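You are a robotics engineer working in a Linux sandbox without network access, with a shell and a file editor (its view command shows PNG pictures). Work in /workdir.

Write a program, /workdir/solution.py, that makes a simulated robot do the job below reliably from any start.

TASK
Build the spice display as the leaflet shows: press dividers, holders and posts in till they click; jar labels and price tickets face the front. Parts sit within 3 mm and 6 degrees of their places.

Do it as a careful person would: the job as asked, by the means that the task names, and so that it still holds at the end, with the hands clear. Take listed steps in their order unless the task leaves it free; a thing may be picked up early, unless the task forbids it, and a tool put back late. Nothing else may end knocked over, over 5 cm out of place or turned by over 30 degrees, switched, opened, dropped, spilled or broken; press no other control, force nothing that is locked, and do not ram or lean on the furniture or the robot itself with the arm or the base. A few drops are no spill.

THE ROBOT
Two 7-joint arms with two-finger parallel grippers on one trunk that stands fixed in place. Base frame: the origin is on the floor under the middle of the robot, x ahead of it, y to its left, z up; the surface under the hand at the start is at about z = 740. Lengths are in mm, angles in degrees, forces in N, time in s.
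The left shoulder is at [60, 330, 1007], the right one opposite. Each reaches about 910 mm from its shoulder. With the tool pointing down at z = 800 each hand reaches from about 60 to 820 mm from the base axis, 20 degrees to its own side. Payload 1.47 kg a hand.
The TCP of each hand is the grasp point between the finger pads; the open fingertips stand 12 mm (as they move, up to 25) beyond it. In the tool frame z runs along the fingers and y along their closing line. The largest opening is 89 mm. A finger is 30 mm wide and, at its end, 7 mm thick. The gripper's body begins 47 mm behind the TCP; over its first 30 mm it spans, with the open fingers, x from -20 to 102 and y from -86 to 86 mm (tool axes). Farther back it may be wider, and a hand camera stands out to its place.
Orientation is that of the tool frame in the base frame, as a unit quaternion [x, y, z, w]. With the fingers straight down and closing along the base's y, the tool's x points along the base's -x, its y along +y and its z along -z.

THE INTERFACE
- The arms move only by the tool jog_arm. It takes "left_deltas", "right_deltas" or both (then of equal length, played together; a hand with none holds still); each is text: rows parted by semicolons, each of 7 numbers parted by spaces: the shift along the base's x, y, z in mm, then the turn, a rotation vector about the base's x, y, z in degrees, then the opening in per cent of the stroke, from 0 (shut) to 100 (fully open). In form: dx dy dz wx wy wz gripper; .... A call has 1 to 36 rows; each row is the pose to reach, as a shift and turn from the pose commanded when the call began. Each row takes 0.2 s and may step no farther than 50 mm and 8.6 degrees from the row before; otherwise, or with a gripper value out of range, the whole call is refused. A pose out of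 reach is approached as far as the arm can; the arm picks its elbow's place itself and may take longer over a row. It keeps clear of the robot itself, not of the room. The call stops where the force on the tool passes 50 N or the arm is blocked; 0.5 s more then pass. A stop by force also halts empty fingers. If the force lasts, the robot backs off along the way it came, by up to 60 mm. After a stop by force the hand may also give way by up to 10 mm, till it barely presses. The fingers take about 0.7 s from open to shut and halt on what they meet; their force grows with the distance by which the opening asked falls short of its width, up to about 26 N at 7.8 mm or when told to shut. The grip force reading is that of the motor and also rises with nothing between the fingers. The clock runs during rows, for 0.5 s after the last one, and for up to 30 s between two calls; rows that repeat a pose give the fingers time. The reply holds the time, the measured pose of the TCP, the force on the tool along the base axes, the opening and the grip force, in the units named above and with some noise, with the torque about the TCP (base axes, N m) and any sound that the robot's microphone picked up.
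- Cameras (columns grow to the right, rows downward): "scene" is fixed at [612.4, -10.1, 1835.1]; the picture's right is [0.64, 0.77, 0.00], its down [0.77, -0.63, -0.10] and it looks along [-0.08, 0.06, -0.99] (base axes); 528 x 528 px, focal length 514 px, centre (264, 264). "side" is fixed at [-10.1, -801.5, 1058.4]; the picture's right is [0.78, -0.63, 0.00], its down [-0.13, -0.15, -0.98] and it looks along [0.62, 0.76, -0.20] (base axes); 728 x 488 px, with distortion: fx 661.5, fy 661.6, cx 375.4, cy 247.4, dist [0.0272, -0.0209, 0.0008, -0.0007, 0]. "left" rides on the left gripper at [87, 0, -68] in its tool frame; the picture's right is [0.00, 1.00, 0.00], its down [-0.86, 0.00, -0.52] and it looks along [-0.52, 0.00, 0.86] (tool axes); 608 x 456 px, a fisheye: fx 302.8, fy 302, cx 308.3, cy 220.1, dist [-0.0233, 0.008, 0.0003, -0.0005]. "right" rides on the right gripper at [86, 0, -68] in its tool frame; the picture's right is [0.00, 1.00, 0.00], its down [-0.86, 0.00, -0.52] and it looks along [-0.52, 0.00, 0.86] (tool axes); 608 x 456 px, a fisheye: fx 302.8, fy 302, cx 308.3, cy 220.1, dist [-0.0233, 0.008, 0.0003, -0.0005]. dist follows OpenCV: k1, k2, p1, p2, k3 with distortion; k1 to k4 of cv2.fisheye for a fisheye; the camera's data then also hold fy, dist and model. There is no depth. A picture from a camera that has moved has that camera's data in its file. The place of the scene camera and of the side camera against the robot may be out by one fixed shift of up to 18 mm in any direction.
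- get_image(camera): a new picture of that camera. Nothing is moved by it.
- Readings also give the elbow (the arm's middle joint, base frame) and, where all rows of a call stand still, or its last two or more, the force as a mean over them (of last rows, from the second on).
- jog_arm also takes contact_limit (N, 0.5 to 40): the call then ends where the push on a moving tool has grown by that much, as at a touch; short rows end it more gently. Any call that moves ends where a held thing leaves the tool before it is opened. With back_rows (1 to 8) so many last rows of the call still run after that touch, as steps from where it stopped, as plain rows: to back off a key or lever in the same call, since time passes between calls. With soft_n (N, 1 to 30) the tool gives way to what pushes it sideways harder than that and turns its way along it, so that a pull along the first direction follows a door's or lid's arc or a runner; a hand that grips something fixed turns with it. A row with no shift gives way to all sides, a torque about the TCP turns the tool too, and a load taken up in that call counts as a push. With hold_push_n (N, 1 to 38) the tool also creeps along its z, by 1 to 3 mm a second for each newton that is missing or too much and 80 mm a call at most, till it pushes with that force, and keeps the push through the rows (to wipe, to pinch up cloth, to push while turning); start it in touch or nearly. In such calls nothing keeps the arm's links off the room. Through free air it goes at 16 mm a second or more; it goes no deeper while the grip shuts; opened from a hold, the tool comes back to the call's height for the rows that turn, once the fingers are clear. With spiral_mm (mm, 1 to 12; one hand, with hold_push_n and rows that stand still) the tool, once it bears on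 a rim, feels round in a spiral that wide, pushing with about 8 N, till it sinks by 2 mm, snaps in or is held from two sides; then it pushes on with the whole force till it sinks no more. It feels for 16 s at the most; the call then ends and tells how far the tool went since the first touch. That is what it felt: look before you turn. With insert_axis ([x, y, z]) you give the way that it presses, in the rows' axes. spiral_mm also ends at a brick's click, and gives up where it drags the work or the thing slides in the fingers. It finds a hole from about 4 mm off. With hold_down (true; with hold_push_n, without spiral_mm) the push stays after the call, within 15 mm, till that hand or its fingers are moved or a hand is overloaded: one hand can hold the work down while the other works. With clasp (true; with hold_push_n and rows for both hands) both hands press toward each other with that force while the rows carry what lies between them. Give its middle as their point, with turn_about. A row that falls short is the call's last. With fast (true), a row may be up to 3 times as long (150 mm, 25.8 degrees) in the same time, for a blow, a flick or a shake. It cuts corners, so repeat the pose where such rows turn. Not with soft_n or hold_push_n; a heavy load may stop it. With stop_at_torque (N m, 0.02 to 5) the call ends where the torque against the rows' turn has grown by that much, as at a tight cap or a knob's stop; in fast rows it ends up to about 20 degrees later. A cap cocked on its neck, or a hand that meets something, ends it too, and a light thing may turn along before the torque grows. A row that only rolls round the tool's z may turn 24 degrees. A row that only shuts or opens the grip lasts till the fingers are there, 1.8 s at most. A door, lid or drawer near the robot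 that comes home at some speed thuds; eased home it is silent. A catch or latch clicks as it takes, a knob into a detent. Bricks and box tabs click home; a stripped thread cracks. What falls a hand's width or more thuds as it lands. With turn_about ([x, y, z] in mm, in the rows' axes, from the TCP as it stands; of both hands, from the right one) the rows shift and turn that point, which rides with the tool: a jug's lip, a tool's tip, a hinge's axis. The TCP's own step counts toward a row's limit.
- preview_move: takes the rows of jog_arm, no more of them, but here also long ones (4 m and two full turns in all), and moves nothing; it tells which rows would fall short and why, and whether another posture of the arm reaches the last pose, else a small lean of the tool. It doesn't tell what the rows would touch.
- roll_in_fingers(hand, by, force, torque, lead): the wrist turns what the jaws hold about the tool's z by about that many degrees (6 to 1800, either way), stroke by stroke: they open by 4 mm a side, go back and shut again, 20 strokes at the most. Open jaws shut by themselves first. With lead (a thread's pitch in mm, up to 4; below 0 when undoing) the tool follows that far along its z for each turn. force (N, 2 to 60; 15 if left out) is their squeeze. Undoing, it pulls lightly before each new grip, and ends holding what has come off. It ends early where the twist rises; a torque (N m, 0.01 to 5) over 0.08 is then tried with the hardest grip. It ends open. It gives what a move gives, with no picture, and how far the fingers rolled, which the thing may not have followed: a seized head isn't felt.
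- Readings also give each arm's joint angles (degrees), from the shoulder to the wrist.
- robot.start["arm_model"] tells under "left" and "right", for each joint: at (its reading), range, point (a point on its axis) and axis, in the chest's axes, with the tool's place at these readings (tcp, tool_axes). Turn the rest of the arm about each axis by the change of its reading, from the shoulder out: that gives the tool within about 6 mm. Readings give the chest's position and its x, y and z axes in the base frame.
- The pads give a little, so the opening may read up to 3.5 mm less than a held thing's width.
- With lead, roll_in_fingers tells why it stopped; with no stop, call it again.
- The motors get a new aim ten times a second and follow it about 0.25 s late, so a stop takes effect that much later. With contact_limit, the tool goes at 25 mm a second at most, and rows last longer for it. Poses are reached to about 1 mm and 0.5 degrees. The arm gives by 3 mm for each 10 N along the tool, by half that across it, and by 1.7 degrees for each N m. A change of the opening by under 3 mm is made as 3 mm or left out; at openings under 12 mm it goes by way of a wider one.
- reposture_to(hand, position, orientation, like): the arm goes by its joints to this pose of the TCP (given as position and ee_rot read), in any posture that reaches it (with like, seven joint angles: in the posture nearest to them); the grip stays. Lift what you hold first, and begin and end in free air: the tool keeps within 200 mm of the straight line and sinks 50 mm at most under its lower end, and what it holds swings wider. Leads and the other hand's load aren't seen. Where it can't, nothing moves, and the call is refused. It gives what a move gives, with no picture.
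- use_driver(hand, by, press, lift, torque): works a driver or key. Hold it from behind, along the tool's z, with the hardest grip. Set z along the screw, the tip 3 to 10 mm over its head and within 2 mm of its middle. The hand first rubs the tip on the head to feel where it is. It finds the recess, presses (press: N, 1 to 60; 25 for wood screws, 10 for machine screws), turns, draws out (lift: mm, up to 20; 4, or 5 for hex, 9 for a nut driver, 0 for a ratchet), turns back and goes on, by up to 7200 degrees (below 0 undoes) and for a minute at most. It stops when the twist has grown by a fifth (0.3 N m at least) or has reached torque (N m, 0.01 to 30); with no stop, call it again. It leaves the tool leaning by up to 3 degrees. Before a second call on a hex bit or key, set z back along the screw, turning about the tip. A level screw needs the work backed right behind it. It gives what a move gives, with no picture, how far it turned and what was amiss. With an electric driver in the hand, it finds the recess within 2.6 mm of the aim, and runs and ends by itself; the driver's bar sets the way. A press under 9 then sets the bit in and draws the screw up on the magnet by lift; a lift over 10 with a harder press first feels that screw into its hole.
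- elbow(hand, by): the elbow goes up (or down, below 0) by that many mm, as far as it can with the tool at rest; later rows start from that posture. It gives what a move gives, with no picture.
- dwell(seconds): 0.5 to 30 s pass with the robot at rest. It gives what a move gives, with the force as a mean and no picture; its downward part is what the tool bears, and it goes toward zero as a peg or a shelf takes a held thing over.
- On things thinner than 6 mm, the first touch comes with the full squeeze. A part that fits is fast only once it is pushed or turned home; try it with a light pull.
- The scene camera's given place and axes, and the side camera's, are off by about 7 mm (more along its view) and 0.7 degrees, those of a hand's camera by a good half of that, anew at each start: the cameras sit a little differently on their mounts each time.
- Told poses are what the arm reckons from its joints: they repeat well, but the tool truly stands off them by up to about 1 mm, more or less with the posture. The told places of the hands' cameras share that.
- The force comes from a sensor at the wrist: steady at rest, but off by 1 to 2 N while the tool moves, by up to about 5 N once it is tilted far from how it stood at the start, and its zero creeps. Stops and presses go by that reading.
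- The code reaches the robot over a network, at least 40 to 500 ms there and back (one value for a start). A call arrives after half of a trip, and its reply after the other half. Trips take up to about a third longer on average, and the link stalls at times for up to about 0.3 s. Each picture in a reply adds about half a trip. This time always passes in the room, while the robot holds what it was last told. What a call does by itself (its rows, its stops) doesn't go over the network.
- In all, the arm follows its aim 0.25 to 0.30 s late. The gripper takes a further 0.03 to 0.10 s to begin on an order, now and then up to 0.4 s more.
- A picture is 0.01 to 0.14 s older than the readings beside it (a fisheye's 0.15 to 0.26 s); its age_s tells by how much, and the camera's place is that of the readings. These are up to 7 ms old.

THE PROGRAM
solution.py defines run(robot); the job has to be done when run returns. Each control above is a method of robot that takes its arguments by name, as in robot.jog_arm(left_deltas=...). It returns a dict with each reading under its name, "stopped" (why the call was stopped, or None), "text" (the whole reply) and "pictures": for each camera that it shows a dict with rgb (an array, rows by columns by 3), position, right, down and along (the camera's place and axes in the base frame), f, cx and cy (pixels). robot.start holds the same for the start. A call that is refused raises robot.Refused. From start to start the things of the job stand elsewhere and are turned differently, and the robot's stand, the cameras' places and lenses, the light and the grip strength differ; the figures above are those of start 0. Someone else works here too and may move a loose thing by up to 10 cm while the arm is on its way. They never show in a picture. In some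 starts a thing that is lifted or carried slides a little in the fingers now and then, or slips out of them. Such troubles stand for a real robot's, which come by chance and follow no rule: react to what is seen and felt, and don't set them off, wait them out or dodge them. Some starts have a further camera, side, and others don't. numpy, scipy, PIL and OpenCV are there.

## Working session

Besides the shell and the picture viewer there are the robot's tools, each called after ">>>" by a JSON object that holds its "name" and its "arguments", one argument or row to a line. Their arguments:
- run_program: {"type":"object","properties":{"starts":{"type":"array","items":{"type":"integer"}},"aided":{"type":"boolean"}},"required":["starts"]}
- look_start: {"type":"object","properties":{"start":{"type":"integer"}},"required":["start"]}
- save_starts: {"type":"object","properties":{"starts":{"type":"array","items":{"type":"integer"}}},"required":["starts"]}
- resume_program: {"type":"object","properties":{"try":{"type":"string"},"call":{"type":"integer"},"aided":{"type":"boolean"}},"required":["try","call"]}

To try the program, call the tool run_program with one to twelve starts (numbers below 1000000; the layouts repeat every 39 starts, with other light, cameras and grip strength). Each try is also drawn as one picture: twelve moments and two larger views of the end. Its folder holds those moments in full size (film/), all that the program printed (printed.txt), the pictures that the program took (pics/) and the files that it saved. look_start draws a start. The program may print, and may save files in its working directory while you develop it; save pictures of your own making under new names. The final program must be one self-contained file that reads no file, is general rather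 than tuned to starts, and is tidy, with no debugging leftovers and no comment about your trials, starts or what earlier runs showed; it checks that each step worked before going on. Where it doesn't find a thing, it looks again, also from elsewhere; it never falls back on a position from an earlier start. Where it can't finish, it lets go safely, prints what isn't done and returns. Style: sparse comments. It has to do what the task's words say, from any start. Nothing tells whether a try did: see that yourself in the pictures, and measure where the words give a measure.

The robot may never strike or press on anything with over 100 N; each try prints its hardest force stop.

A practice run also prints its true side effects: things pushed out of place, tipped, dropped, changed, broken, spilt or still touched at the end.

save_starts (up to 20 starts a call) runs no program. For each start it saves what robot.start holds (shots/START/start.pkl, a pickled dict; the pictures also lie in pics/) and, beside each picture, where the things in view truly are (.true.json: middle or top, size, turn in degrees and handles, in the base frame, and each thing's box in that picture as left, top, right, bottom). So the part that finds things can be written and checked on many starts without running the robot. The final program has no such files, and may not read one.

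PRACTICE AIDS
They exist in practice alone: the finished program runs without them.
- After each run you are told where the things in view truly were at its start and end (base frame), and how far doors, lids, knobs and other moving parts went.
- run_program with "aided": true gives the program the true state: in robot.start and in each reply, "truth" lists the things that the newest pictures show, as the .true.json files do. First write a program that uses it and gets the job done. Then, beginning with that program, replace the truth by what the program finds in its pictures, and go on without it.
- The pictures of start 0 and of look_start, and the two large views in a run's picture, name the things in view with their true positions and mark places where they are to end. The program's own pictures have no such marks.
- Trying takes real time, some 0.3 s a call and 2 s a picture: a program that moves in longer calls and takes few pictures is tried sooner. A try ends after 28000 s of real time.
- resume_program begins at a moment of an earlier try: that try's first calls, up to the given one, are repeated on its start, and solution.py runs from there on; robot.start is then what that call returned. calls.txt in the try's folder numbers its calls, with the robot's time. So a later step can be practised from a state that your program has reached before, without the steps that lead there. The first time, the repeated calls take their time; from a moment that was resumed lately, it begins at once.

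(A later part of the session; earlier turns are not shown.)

```bash
cd /workdir; cat src/c_arms.py
```

```text
# ---------------------------------------------------------------- arms

CAMERA = np.array([86.4, 0, -68])
STROKE = 88.8
LINK_RADII = (65, 62, 50, 44)
LINK_SHAPES = [Shape([rod(r, -.6 * r, length)], 40) for r, length in zip(LINK_RADII, (330, 380, 150, 20))]
COLUMN = Shape([rod(75, -270, 75)], 40)


class Slipped(Trouble):
    """The held part has left the fingers."""


def eased(length, top):
    """Fractions of a way, one a row, with steps that grow to top and shrink again."""
    n = 1
    while (steps := np.minimum(np.minimum(np.arange(1, n + 1), np.arange(n, 0, -1)) / 3, 1)).sum() * top < length:
        n += 1
    return np.cumsum(steps) / steps.sum()


def glide(a, b, laps=0, step=40.0):
    """Poses along the line from a to b; laps adds whole turns about the vertical."""
    relative = b[:3, :3] @ a[:3, :3].T
    twist = yaw_of(relative)
    swing = rotvec(relative @ turn(Z, -twist))
    twist += 360 * laps
    shift = b[:3, 3] - a[:3, 3]
    rows = max(norm(shift) / step, np.hypot(twist, norm(swing)) / 7.8)
    return [pose(a[:3, 3] + t * shift, turn(swing, t) @ turn(Z, t * twist) @ a[:3, :3]) for t in eased(rows, 1)]


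class Arm:
    def __init__(self, rig, side):
        self.rig, self.side = rig, side
        start = rig.robot.start
        model = start['arm_model'][side]
        chest = pose(start['chest position'], np.array(start['chest axes']).T)
        self.zero, self.limits = np.radians(model['at']), np.radians(model['range'])
        self.pivots, self.axes = moved(chest, model['point']), unit(np.array(model['axis']) @ chest[:3, :3].T)
        self.tool = chest @ pose(model['tcp'], Rotation.from_matrix(np.array(model['tool_axes']).T).as_matrix())
        self.cross = np.array([np.cross(np.eye(3), a) for a in self.axes])
        self.square = self.cross @ self.cross
        self.shoulder = self.pivots[1]
        self.outward = np.sign(self.shoulder[1])
        self.home = pose(self.shoulder + (440, 70 * self.outward, 10), tool_axes(180))
        self.column = Thing('column', pose(self.shoulder), shape=COLUMN)
        self.opening = 100.0
        self.held = self.grip = self.width = self.mount = None
        self.white = np.full(3, 170.0)

    def read(self, reply):
        value = lambda name: np.array(reply[f'{self.side}_{name}'], float)
        self.pose = pose(value('position'), Rotation.from_quat(value('ee_rot')).as_matrix())
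        self.q, self.gap = np.radians(value('joint angles')), float(value('finger_gap'))
        self.force = value('mean force' if f'{self.side}_mean force' in reply else 'contact_force')
        if self.held:
            self.held.pose = self.pose @ self.grip

    @property
    def other(self):
        return next(arm for arm in self.rig.arms if arm is not self)

    # Kinematics

    def forward(self, q):
        d = (q - self.zero)[:, None, None]
        steps = np.eye(3) + np.sin(d) * self.cross + (1 - np.cos(d)) * self.square
        R, t, pivots, axes = np.eye(3), np.zeros(3), np.empty((7, 3)), np.empty((7, 3))
        for i in range(7):
            pivots[i], axes[i] = R @ self.pivots[i] + t, R @ self.axes[i]
            R = R @ steps[i]
            t = pivots[i] - R @ self.pivots[i]
        return pose(t, R) @ self.tool, pivots, axes

    def solve(self, goal, q, upright=False):
        """Joint angles for the pose by least motion from q, as the controller finds them, or None."""
        for _ in range(25 if upright else 8):
            T, pivots, axes = self.forward(q)
            M = goal[:3, :3] @ T[:3, :3].T
            error = np.r_[(goal[:3, 3] - T[:3, 3]) / 300, (M - M.T)[[2, 0, 1], [1, 2, 0]] / 2]
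            if norm(error) < 1.5e-3:
                return q
            J = np.r_[np.cross(axes, T[:3, 3] - pivots).T / 300, axes.T]
            J[:, 2] *= .3 if upright else 1
            step = J.T @ np.linalg.solve(J @ J.T + 1e-4 * np.eye(6), error)
            step[2] *= .3 if upright else 1
            q = q + step * min(1, .45 / abs(step).max())
        return None

    def slack(self, q):
        """Degrees to spare from the joints' limits, the stretched elbow and the straight wrist."""
        inside = np.minimum(q - self.limits[:, 0], self.limits[:, 1] - q).min()
        return min(np.degrees(inside), 2 * (np.degrees(q[3]) - 38), np.degrees(q[5]))

    def posture(self, goal):
        """An elbow-up posture that reaches the pose with ease, or None."""
        wrist = goal[:3, 3] - 247 * goal[:3, 2] - self.shoulder
        if norm(wrist) > 725 or norm(wrist[:2]) < 170:
            return None
        q = np.radians([0, 20, 0, 95, 0, 65, 0])
        q[0] = np.arctan2(wrist[1], wrist[0]) * self.axes[0, 2]
        T, _, axes = self.forward(q)
        q[6] = np.radians(yaw_of(T[:3, :3].T @ goal[:3, :3])) * np.sign(axes[6] @ T[:3, 2])
        q = self.solve(goal, q, upright=True)
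        if q is not None:
            q[6] = np.radians(wrap(np.degrees(q[6])))
        return q if q is not None and self.slack(q) > 14 else None

    def joints(self, q):
        T, pivots, _ = self.forward(q)
        return np.r_[pivots[[1, 3, 4, 6]], [T[:3, 3] - 160 * T[:3, 2]]]

    def bodies(self, camera=True):
        """The hand and the links as things."""
        joints = self.joints(self.q)
        things = [Thing('hand', self.pose, shape=gripper(round(self.gap), camera))]
        for a, b, shape in zip(joints, joints[1:], LINK_SHAPES):
            R = Rotation.align_vectors([b - a], [Z])[0].as_matrix()
            things.append(Thing('link', pose(a, R), shape=shape))
        return things

    # Clearance

    def links_clear(self, q, obstacles):
        joints = self.joints(q)
        for a, b, radius in zip(joints, joints[1:], LINK_RADII):
            points = np.linspace(a, b, int(norm(b - a) // 40) + 2)
            if self.rig.room(points, obstacles, radius + 8) < radius + 8:
                return False
        return True

    def room(self, T, obstacles, within):
        """How far the hand and its load keep from the obstacles at that pose."""
        points = gripper(round(self.gap), True).points
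        if self.held:
            points = np.r_[points, moved(self.grip, self.held.shape.points)]
        return self.rig.room(moved(T, points), obstacles + [self.column, self.other.column], within)

    def obstacles(self):
        return [t for t in self.rig.things if t.pose is not None and t is not self.held] + self.other.bodies()

    def route(self, goal):
        """The lowest way up, across and down to the goal that the arm can follow, as three lists of poses."""
        obstacles, start = self.obstacles(), self.pose
        margins = (min(self.room(start, obstacles, 5), 5) - 1, 14, min(self.room(goal, obstacles, 5), 5) - 1)
        level = lambda T, z: shifted(T, max(z - T[2, 3], 0) * Z)
        for draw, rise, laps in itertools.product((0, 70, 160), (0, 15, 30, 50, 75, 105, 140, 190, 250), (0, 1, -1)):
            z = min(start[2, 3], goal[2, 3]) + rise
            a, b = level(start, z), level(goal, z)
            if abs(yaw_of(b[:3, :3] @ a[:3, :3].T) + 360 * laps) > 350:
                continue
            across = glide(a, b, laps, 25 if draw else 40)
            for t, T in zip(np.linspace(0, 1, len(across) + 1)[1:], across):
                T[:2, 3] += draw * np.sin(np.pi * t) * unit((self.shoulder - T[:3, 3])[:2])
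            legs = [glide(start, a, step=20), across, glide(b, goal, step=20)]
            if self.passable(legs, margins, obstacles):
                return legs
        return None

    def passable(self, legs, margins, obstacles):
        if min(self.room(legs[k][-1], obstacles, margins[1]) for k in (0, 1)) < margins[1]:
            return False
        q, postures, least = self.q, [], min(5, self.slack(self.q) - .5)
        for T in itertools.chain(*legs):
            q = self.solve(T, q)
            if q is None or self.slack(q) < least:
                return False
            postures.append(q)
        before = self.pose
        for leg, margin in zip(legs, margins):
            for T in leg:
                if any(self.room(U, obstacles, margin + 1) < margin for U in (T, shifted(T, (before - T)[:3, 3] / 2))):
                    return False
                before = T
        return all(self.links_clear(q, obstacles) for q in postures[::-2][:-1])

    # Motion

    def jog(self, poses, **options):
        """Plays poses, taking the measured pose as the commanded one; tells whether a touch ended it."""
        rows = [np.r_[T[:3, 3] - self.pose[:3, 3], rotvec(T[:3, :3] @ self.pose[:3, :3].T), self.opening] for T in poses]
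        text = ';'.join(' '.join(f'{v:.3f}' for v in row) for row in rows)
        reply = self.rig.call('jog_arm', **{f'{self.side}_deltas': text}, **options)
        if self.held and 'left the tool' in (reply['stopped'] or ''):
            raise Slipped(f'the {self.held} slipped out')
        if reply['stopped'] and not options:
            raise Trouble(reply['stopped'])
        return bool(reply['stopped'])

    def follow(self, poses):
        if norm(poses[-1][:3, 3] - self.pose[:3, 3]) < .2 and norm(rotvec(poses[-1] @ inv(self.pose))) < .15:
            return
        while poses:
            n = next((i for i, T in enumerate(poses[:35]) if norm(rotvec(T @ inv(self.pose))) > 170), 35)
            part, poses = poses[:n], poses[n:]
            self.jog(part + part[-1:] * (not poses))
            if norm(part[-1][:3, 3] - self.pose[:3, 3]) > 15:
                raise Trouble(f'the {self.side} arm fell short')

    def line(self, goal, step=20.0):
        self.follow(glide(self.pose, goal, step=step))

    def settle(self, goal):
        for _ in range(3):
            if norm(goal[:3, 3] - self.pose[:3, 3]) > .35 or norm(rotvec(goal @ inv(self.pose))) > .3:
                self.line(goal)

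    def feel(self, way, force, speed=3.0):
        """Moves by that vector, at most speed mm a row, till the push has grown by force."""
        n = int(np.clip(np.ceil(norm(way) / speed), 1, 34))
        poses = [shifted(self.pose, way * i / n) for i in [*range(1, n + 1), n, n]]
        return self.jog(poses, contact_limit=force)

    def set_gap(self, gap, rows=1):
        self.opening = float(np.clip(100 * gap / STROKE, 0, 100))
        self.jog([self.pose] * rows)

    def weigh(self):
        self.rig.call('dwell', seconds=.5)
        return self.force

    def straighten(self):
        """Brings the elbow back over the arm's line; the tool may sway, so this needs free air."""
        like = self.posture(self.pose)
        if like is not None and abs(like - self.q).max() > np.radians(20):
            self.rig.call('reposture_to', hand=self.side, position=self.pose[:3, 3].tolist(), like=np.degrees(like).tolist(),
                          orientation=Rotation.from_matrix(self.pose[:3, :3]).as_quat().tolist())

    def tidy(self):
        if self.held or abs(self.q[2]) < np.radians(45):
            return
        like = self.posture(self.pose)
        if like is None or abs(like - self.q).max() > np.radians(80) or self.room(self.pose, self.obstacles(), 60) < 60:
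            self.park()
        else:
            self.straighten()

    def travel(self, goal):
        self.tidy()
        legs = self.route(goal)
        if legs is None and not self.other.held and not self.other.parked():
            self.other.park()
            legs = self.route(goal)
        if legs is None and not self.parked():
            self.park()
            legs = self.route(goal)
        if legs is None:
            raise Trouble(f'the {self.side} arm has no free way')
        for leg in legs:
            self.follow(leg)

    def parked(self):
        return norm(self.pose[:3, 3] - self.home[:3, 3]) < 20

    def park(self):
        near = pose(self.home[:3, 3], self.pose[:3, :3])
        for goal in (self.home, near):
            if (legs := self.route(goal)) is not None:
                break
        else:
            raise Trouble(f'the {self.side} arm has no free way home')
        for leg in legs:
            self.follow(leg)
        self.straighten()

    # Camera

    def look(self):
        view = View(self.rig.picture(self.side))
        view.anchor = pose(self.pose[:3, 3], view.pose[:3, :3])
        if self.mount is None:
            self.mount = inv(view.anchor) @ view.pose
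        view.pose, view.white = view.anchor @ self.mount, self.white
        view.blockers = self.bodies(camera=False) + self.other.bodies()
        note('look', self, view)  #dev
        return view

    def viewpoint(self, target, azimuth, elevation, distance, lean):
        """The tool pose that puts the camera on that side of the target, the fingers leaning toward it."""
        eye = target + distance * (np.cos(np.radians(elevation)) * heading(azimuth) + np.sin(np.radians(elevation)) * Z)
        R = tool_axes(azimuth + 180, lean)
        return pose(eye - R @ CAMERA, R)

    def watch(self, target, azimuths, elevation=55, distance=230, points=None, stray=60, fresh=False):
        """Looks at the target from as near to one of the azimuths as is free and unhidden; None if nowhere is."""
        def misfit(T):
            eye = moved(T, CAMERA) - target
            off = min(abs(wrap(np.degrees(np.arctan2(eye[1], eye[0])) - a)) for a in azimuths) * (elevation < 85)
            return (off / 15 + 9 * (off > stray + 1) + abs(90 - angle(eye, Z) - elevation) / 8 + abs(norm(eye) - distance) / 40
                    + (angle(-eye, T[:3, :3] @ (-.42, 0, .91)) / 20) ** 2)

        self.tidy()
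        options = [] if fresh else [(misfit(self.pose) - 1.2, self.pose)]
        for centre, da, de, dd, aim in itertools.product(azimuths, range(-stray, stray + 1, 15), (0, -10, 12, 25),
                                                         (0, 45, 100), (10, 25, 40)):
            lean = 90 - (elevation + de) - aim
            if elevation + de <= 90 and -30 <= lean <= 50:
                T = self.viewpoint(target, centre + da, elevation + de, distance + dd, lean)
                options.append((misfit(T) + abs(da) / 60 + abs(lean) / 40 + norm(rotvec(T @ inv(self.pose))) / 150, T))
        obstacles, tries = self.obstacles(), 0
        solid = [t for t in obstacles if t.kind != 'zone']
        for cost, T in sorted(options, key=lambda option: option[0]):
            if cost > 14 or points is not None and unhidden(moved(T, CAMERA), points, solid).mean() < .6:
                continue
            if T is self.pose:
                return self.look()
            if self.room(T, obstacles, 22) < 22 or (q := self.posture(T)) is None or not self.links_clear(q, obstacles):
                continue
            if (legs := self.route(T)) is not None:
                for leg in legs:
                    self.follow(leg)
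                return self.look()
            if (tries := tries + 1) == 5:
                break
        return None


class Rig:
    """The robot and what is known of the things round it."""

    def __init__(self, robot):
        self.robot, self.things, self.table, self.clicks = robot, [], 740.0, 0
        self.arms = [Arm(self, side) for side in ('left', 'right')]
        for arm in self.arms:
            arm.read(robot.start)

    def call(self, control, **arguments):
        try:
            reply = getattr(self.robot, control)(**arguments)
        except self.robot.Refused as refusal:
            raise Trouble(f'{control} was refused: {refusal}')
        for arm in self.arms:
            arm.read(reply)
        self.clicks += sum('snap' in line or 'click' in line for line in reply['text'].split('\n') if 'heard' in line)
        note('call', self, control, arguments, reply)  #dev
        return reply

    def picture(self, camera):
        return self.robot.get_image(camera=camera)['pictures'][camera]

    def room(self, points, obstacles, within):
        lo, hi = points.min(0), points.max(0)
        least = min(within, lo[2] - self.table)
        for thing in obstacles:
            centre = thing.centre
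            if norm(centre - np.clip(centre, lo, hi)) < thing.shape.radius + within:
                least = min(least, thing.distance(points, within))
        return least
```

```bash
cd /workdir; cat src/d_plan.py src/e_look.py
```

```text
# ---------------------------------------------------------------- grasps

# For each part: the closing line, the width along it, and points for the pads,
# each with how far the fingertips go past it and a cost.
PINCHES = {
    'divider': [(Y, 5, [((0, 0, 30), 10, 0), ((0, 0, 30), 4, 2), ((32, 0, 26), 10, 2), ((-32, 0, 26), 10, 2)]),
                (Z, 40, [((0, 0, 20), 3, 4)])],
    'post': [(heading(a), 13, [((0, 0, 98), 12, 0), ((0, 0, 60), 4.5, 2)]) for a in range(0, 180, 30)],
    'holder': [(X, 9, [((0, 0, 13), 8, 0), ((0, 0, 16), 5, .4)]),
               (Y, 52, [((0, 0, z), 4, 3 + abs(z - 10) / 6) for z in (10, 17, 3, 24, -4)])],
    'ticket': [(X, 2, [((0, 0, 31), 6, 0), ((0, 0, 33), 3, .5)] + [((0, y, z), 4, 4) for y in (-17, 17) for z in (5, 20)])],
    'jar': [(heading(a), 46, [((0, 0, 76), 9, 0), ((0, 0, 79), 4.5, 1), ((0, 0, 36), 10, 3)]) for a in range(0, 180, 15)],
    'sign': [(X, 12, [((0, y, 42), 12, abs(y) / 30) for y in (0, 45, -45)]),
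             (Z, 55, [((0, y, 27.5), 6, 3 + abs(y) / 45) for y in (0, 45, -45)])],
}
TURNS = {'divider': (0, 180), 'holder': (0, 180), 'sign': (0, 180), 'post': range(0, 360, 30)}
HOVER = 30


def apart(a, b, within=12.0):
    return min(a.distance(moved(b.pose, b.shape.points), within), b.distance(moved(a.pose, a.shape.points), within))


def hand_at(T, gap):
    return Thing('hand', T, shape=gripper(round(gap)))


def backed(T, distance):
    return shifted(T, -distance * T[:3, 2])


class Grasp:
    """A way to hold a part: the pose of the tool in the part's frame."""

    def __init__(self, kind, tcp, width, cost=0.0):
        self.kind, self.tcp, self.width, self.cost = kind, tcp, width, cost

    def possible(self):
        return apart(hand_at(self.tcp, self.width + 2), Thing(self.kind, np.eye(4))) > .3


@functools.cache
def grasps(kind):
    found = []
    for axis, width, points in PINCHES[kind]:
        for (point, past, cost), degrees, s in itertools.product(points, range(0, 360, 15), (1, -1)):
            approach = turn(axis, degrees) @ (X if axis[2] else -Z)
            R = np.c_[np.cross(s * axis, approach), s * axis, approach]
            found.append(Grasp(kind, pose(point + approach * (past - fingertip(width)), R), width, cost))
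    return found


class Stance:
    """An arm holding a part, by a grasp, where the part rests or is to rest."""

    def __init__(self, arm, grasp, where, placing):
        self.arm, self.grasp, self.where, self.placing = arm, grasp, where, placing
        self.tcp = where @ grasp.tcp
        self.tilt = angle(self.tcp[:3, 2], -Z)
        self.way = unit(Z - self.tcp[:3, 1] * self.tcp[2, 1])
        facing = np.arctan2(-self.tcp[0, 1], self.tcp[1, 1]) - np.arctan2(*(self.tcp[:3, 3] - arm.shoulder)[1::-1])
        self.twist = wrap(np.degrees(facing) - 180)
        stretch = max(norm(self.tcp[:3, 3] - 247 * self.tcp[:3, 2] - arm.shoulder) - 660, 0)
        self.cost = (grasp.cost / 2 + (self.tilt / (22 if placing else 32)) ** 2 + (self.twist / 170) ** 4 + (stretch / 55) ** 2
                     + (not placing) * max(-arm.outward * self.tcp[1, 3], 0) / 100)
        self.gap = self.extra = None

    def hover(self):
        """The tool's pose with the fingertips above the part's top."""
        top = moved(self.where, SHAPES[self.grasp.kind].corners)[:, 2].max()
        return shifted(self.tcp, self.way * (top + HOVER - moved(self.tcp, gripper(round(self.gap)).corners)[:, 2].min()))

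    def judge(self, obstacles):
        """Picks the opening to come or leave with, and returns the further cost of tight room; inf if it can't be done."""
        if self.extra is None:
            self.extra = self.tightness(obstacles)
        return self.extra

    def tightness(self, obstacles):
        arm, width = self.arm, self.grasp.width
        if norm(self.tcp[:3, 3] - 247 * self.tcp[:3, 2] - arm.shoulder) > 725 or not self.grasp.possible:
            return np.inf
        near = [t for t in obstacles if norm(t.centre - self.tcp[:3, 3]) < t.shape.radius + 260]
        if (least := self.spare(self.tcp, width + 1, near)) < 0:
            return np.inf
        for h in (0, 70):
            if (q := arm.posture(shifted(self.tcp, h * self.way))) is None or not arm.links_clear(q, obstacles):
                return np.inf
        for cost, more in enumerate((16, 11, 7, 4) if self.placing else (26, 18, 12, 8, 5)):
            self.gap = min(max(width + more, 13), 88)
            if min(self.spare(shifted(self.tcp, h * self.way), self.gap, near) for h in (0, 12, 30, 55, 85)) >= min(more / 8, 2):
                return (.15 if self.placing else .35) * cost + .1 * max(5 - least, 0)
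        return np.inf

    def spare(self, T, gap, obstacles):
        """Room beyond the least that the fingers need, and that the rest of the hand needs."""
        hand = hand_at(T, gap)
        points, fingers = moved(T, hand.shape.points), hand.shape.points[:, 2] > fingertip(gap) - 43
        floors = [t for t in obstacles if t.kind in FLOORS]
        if self.arm.rig.room(points[fingers], floors, 2) < 1.2:
            return -1.0
        spare = self.arm.rig.room(points[~fingers], obstacles, 11) - 5
        for thing in obstacles:
            if thing not in floors and norm(thing.centre - T[:3, 3]) < thing.shape.radius + 90 and spare >= 0:
                spare = min(spare, apart(hand, thing) - 1)
        return spare


def cheapest(options, obstacles, count=1):
    """Of (cost, stances) options, those few that cost least once their stances are judged."""
    best = []
    for cost, stances in sorted(options, key=lambda option: option[0]):
        if len(best) >= count and cost >= best[count - 1][0]:
            break
        for stance in sorted(stances, key=lambda s: s.extra is None):
            if (cost := cost + stance.judge(obstacles)) == np.inf:
                break
        else:
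            best = sorted(best + [(cost, stances)], key=lambda option: option[0])
    return best[:count]


def meeting(give, take, obstacles):
    """A pose in free air at which the part can pass from one grasp to the other, with its cost; None if there is none."""
    a, b = give.grasp.tcp, take.grasp.tcp
    if not 25 < angle(a[:3, 2], b[:3, 2]) < 125:
        return None
    room = min(apart(hand_at(backed(U, d), one.grasp.width + 16), hand_at(V, two.grasp.width), 15)
               for U, V, one, two in ((b, a, take, give), (a, b, give, take)) for d in (0, 20, 45))
    if room < 4:
        return None
    down, across = unit(a[:3, 2] + b[:3, 2]), unit(a[:3, 2] - b[:3, 2])
    middle = (give.arm.shoulder + take.arm.shoulder) / 2
    level = Rotation.align_vectors([-Z, unit(take.arm.shoulder - give.arm.shoulder)], [down, across])[0].as_matrix()
    choices = itertools.product((0, 25, -25, 50, -50), (0, 20, -20), (380, 460, 320), (-110, -60, -10))
    for spin, lean, x, z in sorted(choices, key=lambda c: abs(c[0]) / 25 + abs(c[1]) / 20 + abs(c[2] - 380) / 60 + (c[3] + 110) / 70)[:45]:
        R = turn(Z, spin) @ turn(X, lean) @ level
        M = pose(middle + (x, 0, z) - R @ (a + b)[:3, 3] / 2, R)
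        poses = [(s.arm, backed(M @ s.grasp.tcp, d)) for s in (give, take) for d in (0, 55)]
        if all(arm.rig.room(moved(T, gripper(60).points), obstacles, 25) >= 25 and arm.posture(T) is not None for arm, T in poses):
            return M, (15 - room) / 8 + (abs(spin) + abs(lean)) / 60
    return None


class Plan:
    """How a part gets to its goal: taken up by one stance, set down by another, between hands at meet if they differ."""

    def __init__(self, cost, pick, place, meet=None):
        self.cost, self.pick, self.place, self.meet = cost, pick, place, meet


def plan(arms, part, goals, obstacles, holding=None):
    """The best plan to bring the part to one of the goals, or None. holding: the stance of an arm that has it already."""
    goals = [goal @ flat(0, 0, 0, yaw) for goal in goals for yaw in TURNS.get(part.kind, (0,))]
    places_by = lambda arm, grasp: [s for goal in goals if goal[2, :3] @ grasp.tcp[:3, 2] < -.62 for s in [Stance(arm, grasp, goal, True)]]
    if holding:
        picks = [holding]
    elif any(apart(Thing(part.kind, shifted(part.pose, h * Z)), t) < 0 for h in (10, 25, 45) for t in obstacles if t.kind in PINCHES):
        return None
    else:
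        picks = [Stance(arm, grasp, part.pose, False) for grasp in grasps(part.kind) for arm in arms
                 if part.pose[2, :3] @ grasp.tcp[:3, 2] < -.48 and abs(part.pose[2, :3] @ grasp.tcp[:3, 1]) < .5]
    direct = cheapest([(pick.cost + place.cost + abs(pick.twist - place.twist) / 200, (pick, place))
                       for pick in picks for place in places_by(pick.arm, pick.grasp)], obstacles)
    plans = [Plan(cost, *stances) for cost, stances in direct]
    for arm in arms:
        if plans and min(p.cost for p in plans) < 6:
            break
        gives = cheapest([(s.cost, (s,)) for s in picks if s.arm is arm], obstacles, 24)
        takes = gives and cheapest([(s.cost, (s,)) for grasp in grasps(part.kind) for s in places_by(arm.other, grasp)], obstacles, 24)
        for cost, give, take in sorted(((a + b + 4, give, take) for a, (give,) in gives for b, (take,) in takes), key=lambda o: o[0]):
            if plans and cost >= min(p.cost for p in plans) - .5:
                break
            if met := meeting(give, take, obstacles):
                plans.append(Plan(cost + met[1], give, take, met[0]))
    return min(plans, key=lambda p: p.cost, default=None)


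# ---------------------------------------------------------------- keeping track of things

ZONE = Shape([box((-200, 170), 480, (-18, 140)), Prism([(0, 120), (0, 400), (330, 400), (330, 250)], -400, 400, axis=1)], 50)
MAT_SLOTS = {'divider': MAT_DIVIDERS, 'post': MAT_POSTS, 'holder': MAT_HOLDERS}
SURE = {'post': .7, 'ticket': .9, 'jar': .88}


class Scene(Rig):
    """Finds the things on the table and keeps their poses up to date."""

    def __init__(self, robot):
        super().__init__(robot)
        self.base = self.lanes = None
        self.mats = {}
        self.parts = [Thing('jar', colour=c) for c in COLOURS for _ in JAR_ROWS] + [Thing('sign')]
        self.parts += [Thing(kind) for kind, slots in MAT_SLOTS.items() for _ in slots] + [Thing('ticket', colour=c) for c in COLOURS]
        self.things += self.parts

    def known(self, but=None):
        return [t for t in self.things if t.pose is not None and t is not but and t.kind != 'zone']

    def nearest_arms(self, point):
        return sorted((arm for arm in self.arms if not arm.held), key=lambda arm: norm(arm.shoulder - point))

    def overview(self):
        view = View(self.picture('scene'))
        view.blockers = [body for arm in self.arms for body in arm.bodies()]
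        note('look', self, view)  #dev
        return view

    def find_base(self):
        """A view that shows the base's holes, and the base's rough pose."""
        for arm in self.arms:
            arm.park()
        looks = [self.overview] + [functools.partial(arm.watch, np.array([x, y * arm.outward, self.table]), [180], 70, 400)
                                   for x, y in ((550, 0), (700, 100), (450, 250)) for arm in self.arms]
        for look in looks:
            if view := look():
                count, T = match_holes(view, self.table + TABLE_TO_BASE)
                if count > 8:
                    return view, T
        raise Trouble('the base was not found')

    def survey(self):
        first, T = self.find_base()
        self.base, zone = Thing('base', T), Thing('zone', pose(T[:3, 3]), shape=ZONE)
        self.things += [self.base, zone]
        first.white = plate_colour([first], T)
        rough = sorted(find_mats([first], self.base, self.table), key=lambda M: -M[1, 3])
        if len(rough) < 2:
            rough = [T @ flat(-20, y, TABLE_TO_MAT - TABLE_TO_BASE) for y in (300, -300)]
        plate, sides = [], []
        for arm, M in zip(self.arms, rough):
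            own = np.degrees(np.arctan2(*(arm.shoulder - T[:3, 3])[1::-1]))
            plate.append([view for aim, azimuth, elevation, distance in (
                ((0, 0, 0), own, 45, 290), ((-30, 40, 0), own - 80, 70, 250), ((0, -50, 0), own, 88, 230),
                ((-30, -40, 0), own + 80, 70, 250), ((-20, 50, 0), 180, 55, 250))
                if (view := arm.watch(moved(T, aim), [azimuth], elevation, distance, stray=30, fresh=True))])
            sides.append([view for aim, azimuth, elevation, distance in (
                ((30, 0, 0), -90 * arm.outward, 65, 270), ((0, 0, 0), 180, 45, 300), ((0, 0, 0), 180, 75, 330),
                ((40, 60 * arm.outward, 0), 90 * arm.outward, 65, 270))
                if (view := arm.watch(moved(M, aim), [azimuth], elevation, distance, fresh=True))])
            arm.park()
        self.base.pose, mounts, counts = calibrate(plate, T)
        if min(counts) < 3:
            raise Trouble('the hand cameras did not see the base well enough')
        self.table = self.base.pose[2, 3] - TABLE_TO_BASE
        for arm, mount, near, far in zip(self.arms, mounts, plate, sides):
            arm.mount, arm.white = mount, plate_colour(near, self.base.pose)
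            for view in near + far:
                view.pose, view.white, view.maps = view.anchor @ mount, arm.white, {}
        first.pose = shifted(first.pose, (self.base.pose - T)[:3, 3])
        self.lay_out(first, sum(plate, []), sides)
        self.things.remove(zone)

    def lay_out(self, first, plate, sides):
        """Finds the mats, the leaflet and the parts in the survey's views."""
        mats = find_mats([first] + sum(sides, []), self.base, self.table)
        if len(mats) < 2:
            raise Trouble('the two mats were not found')
        views = {id(M): max(sides, key=lambda side: -norm(side[0].eye - M[:3, 3])) for M in mats}
        warmth = lambda M: sum(level_map(seen := views[id(M)], [likeness(v, c) for v in seen], M[:3, 3] + 84 * Z, 130, 5)[0].sum()
                               for c in ('red', 'yellow'))
        for kind, M in zip(('parts mat', 'jar mat'), sorted(mats, key=warmth)):
            mat = self.mats[kind] = Thing(kind, M)
            mat.views = views[id(M)]
            mat.pose = fit(mat, mat.views, self.known(), (6, 6, 0, 0, 0, 2))[0]
            self.things.append(mat)
        leaflet, met = find_leaflet([first] + plate[::2], self.known(), self.base, self.table)
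        self.things.append(leaflet)
        self.lanes = lane_colours(leaflet, plate, self.known(leaflet))
        for azimuth, arm in itertools.product((0, 25), self.arms):
            if not self.lanes and (view := arm.watch(moved(leaflet.pose, (20, -105, 40)), [yaw_of(leaflet.pose) + 180 + azimuth], 40, 280)):
                leaflet.pose = find_leaflet([first, view], self.known(leaflet), self.base, self.table)[0].pose
                self.lanes = lane_colours(leaflet, [view], self.known(leaflet))
        if not self.lanes:
            raise Trouble("the leaflet's plan could not be read")
        slots = {kind: list(places) for kind, places in MAT_SLOTS.items()}
        for part in self.parts:
            mat = self.mats['jar mat' if part.colour else 'parts mat']
            part.last, others = mat.pose[:3, 3], self.known()
            while part.pose is None and slots.get(part.kind):
                seen = Sighting(Blotch(part, mat.views, others), others, mat.pose @ pose(slots[part.kind].pop(0)), (1, 1, .3, .3, .3, 1))
                part.pose = seen.pose if seen.worth > .5 else None
            if part.pose is None:
                self.spot(part, mat.views, part.last, 320)
        for part in self.parts:
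            if part.pose is None:
                self.hunt(part)
        note('layout', *[f'\n{t} {ps(t.pose)}' for t in self.things])  #dev

    def spot(self, part, views, centre, reach):
        found = search(part, views, self.known(part), self.table, centre, reach)
        if found and found.worth > SURE.get(part.kind, .85):
            part.pose, part.views = found.pose, list(views)
            self.read_print(part)
            note('found', part, part.pose, found.worth)  #dev
            return True
        return False

    def hunt(self, part):
        """Looks for a lost part from several sides, near where it last was and then farther off."""
        part.pose, views = None, []
        places = [part.last] + [t.pose[:3, 3] + (0, y, 0) for t in (*self.mats.values(), self.base) for y in (110, -110)]
        for centre in sorted(places, key=lambda place: norm(place - part.last)):
            centre = np.r_[centre[:2], self.table + 20]
            for azimuth, elevation in ((180, 80), (90, 55), (-90, 55), (180, 45)):
                for arm in self.nearest_arms(centre):
                    if view := arm.watch(centre, [azimuth], elevation, 280, fresh=True):
                        views = views[-2:] + [view]
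                        break
                if len(views) > 1 and self.spot(part, views, centre, 220):
                    return
        raise Trouble(f'the {part} was not found')

    def read_print(self, part):
        """Turns the part's pose to match its label or print, and tells whether that is beyond doubt."""
        others = self.known(part)
        if part.kind == 'jar':
            degrees, margin = label_turn(part, part.pose, part.views, others)
            part.pose = part.pose @ flat(0, 0, 0, degrees)
        elif part.kind in ('ticket', 'sign'):
            part.pose, margin = upright_print(part, part.pose, part.views, others)
        else:
            return True
        note('print', part, part.pose, margin)  #dev
        return margin > 2.5

    def study(self, part):
        """Takes further looks till the part's label or print is beyond doubt."""
        for i in range(4):
            if self.read_print(part):
                return
            sides = (LABEL, -LABEL) if part.kind == 'jar' else (0,) if i % 2 == 0 else (180,)
            normals = heading(180 + np.array(sides)) @ part.pose[:3, :3].T
            for normal, arm in itertools.product(normals[::(-1) ** i], self.nearest_arms(part.centre)[:1]):
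                points = part.centre + 26 * normal + np.linspace(-12, 0, 4)[:, None] * part.pose[:3, 2]
                azimuth, lying = np.degrees(np.arctan2(normal[1], normal[0])), abs(part.pose[2, 2]) < .7
                if view := arm.watch(part.centre, [azimuth], 75 if lying else 42, 200, None if lying else points, 90 if lying else 45, True):
                    if not self.confirm(part, view):
                        self.hunt(part)
                    break

    def confirm(self, part, view):
        """Corrects a resting part's pose by a new view, or finds where it has been moved; tells whether it was found."""
        others, before = self.known(part), part.centre
        seen = Sighting(Blotch(part, [view], others), others, part.pose, (2, 2, .3, .3, .3, 2.5))
        part.last = before
        if seen.worth > SURE.get(part.kind, .85) - .15 and norm(moved(seen.pose, part.shape.centre) - before) < 4:
            part.pose, part.views = seen.pose, part.views + [view]
            return True
        return self.spot(part, [view], before, 130)

    def review(self, views, but=None):
        """Looks again for the loose parts that these views do not show where they were."""
        for part in self.parts:
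            if part.pose is None or part is but or part.placed or any(part is arm.held for arm in self.arms):
                continue
            near = [view for view in views if norm(view.eye - part.centre) < 330 and view.inside(view.project(part.centre), 25)]
            if near and part.kind != 'post' and Blotch(part, near, self.known(part)).share(part.pose) < -.1:
                note('gone', part, part.pose)  #dev
                part.last = part.centre
                self.spot(part, near, part.last, 130)

    def anchor(self, view):
        """Shifts the view's camera so that the base and what is fixed in it fall where the picture shows them."""
        riders = [t for t in self.parts if t.placed and t.kind in ('divider', 'post')]
        T, met, length = fit(self.base, [view], self.known(self.base), (1.5, 1.5, 1.5, 0, 0, 0), riders=riders)
        if met > .45 and length > 100:
            view.pose = shifted(view.pose, (self.base.pose - T)[:3, 3])
        return view
```

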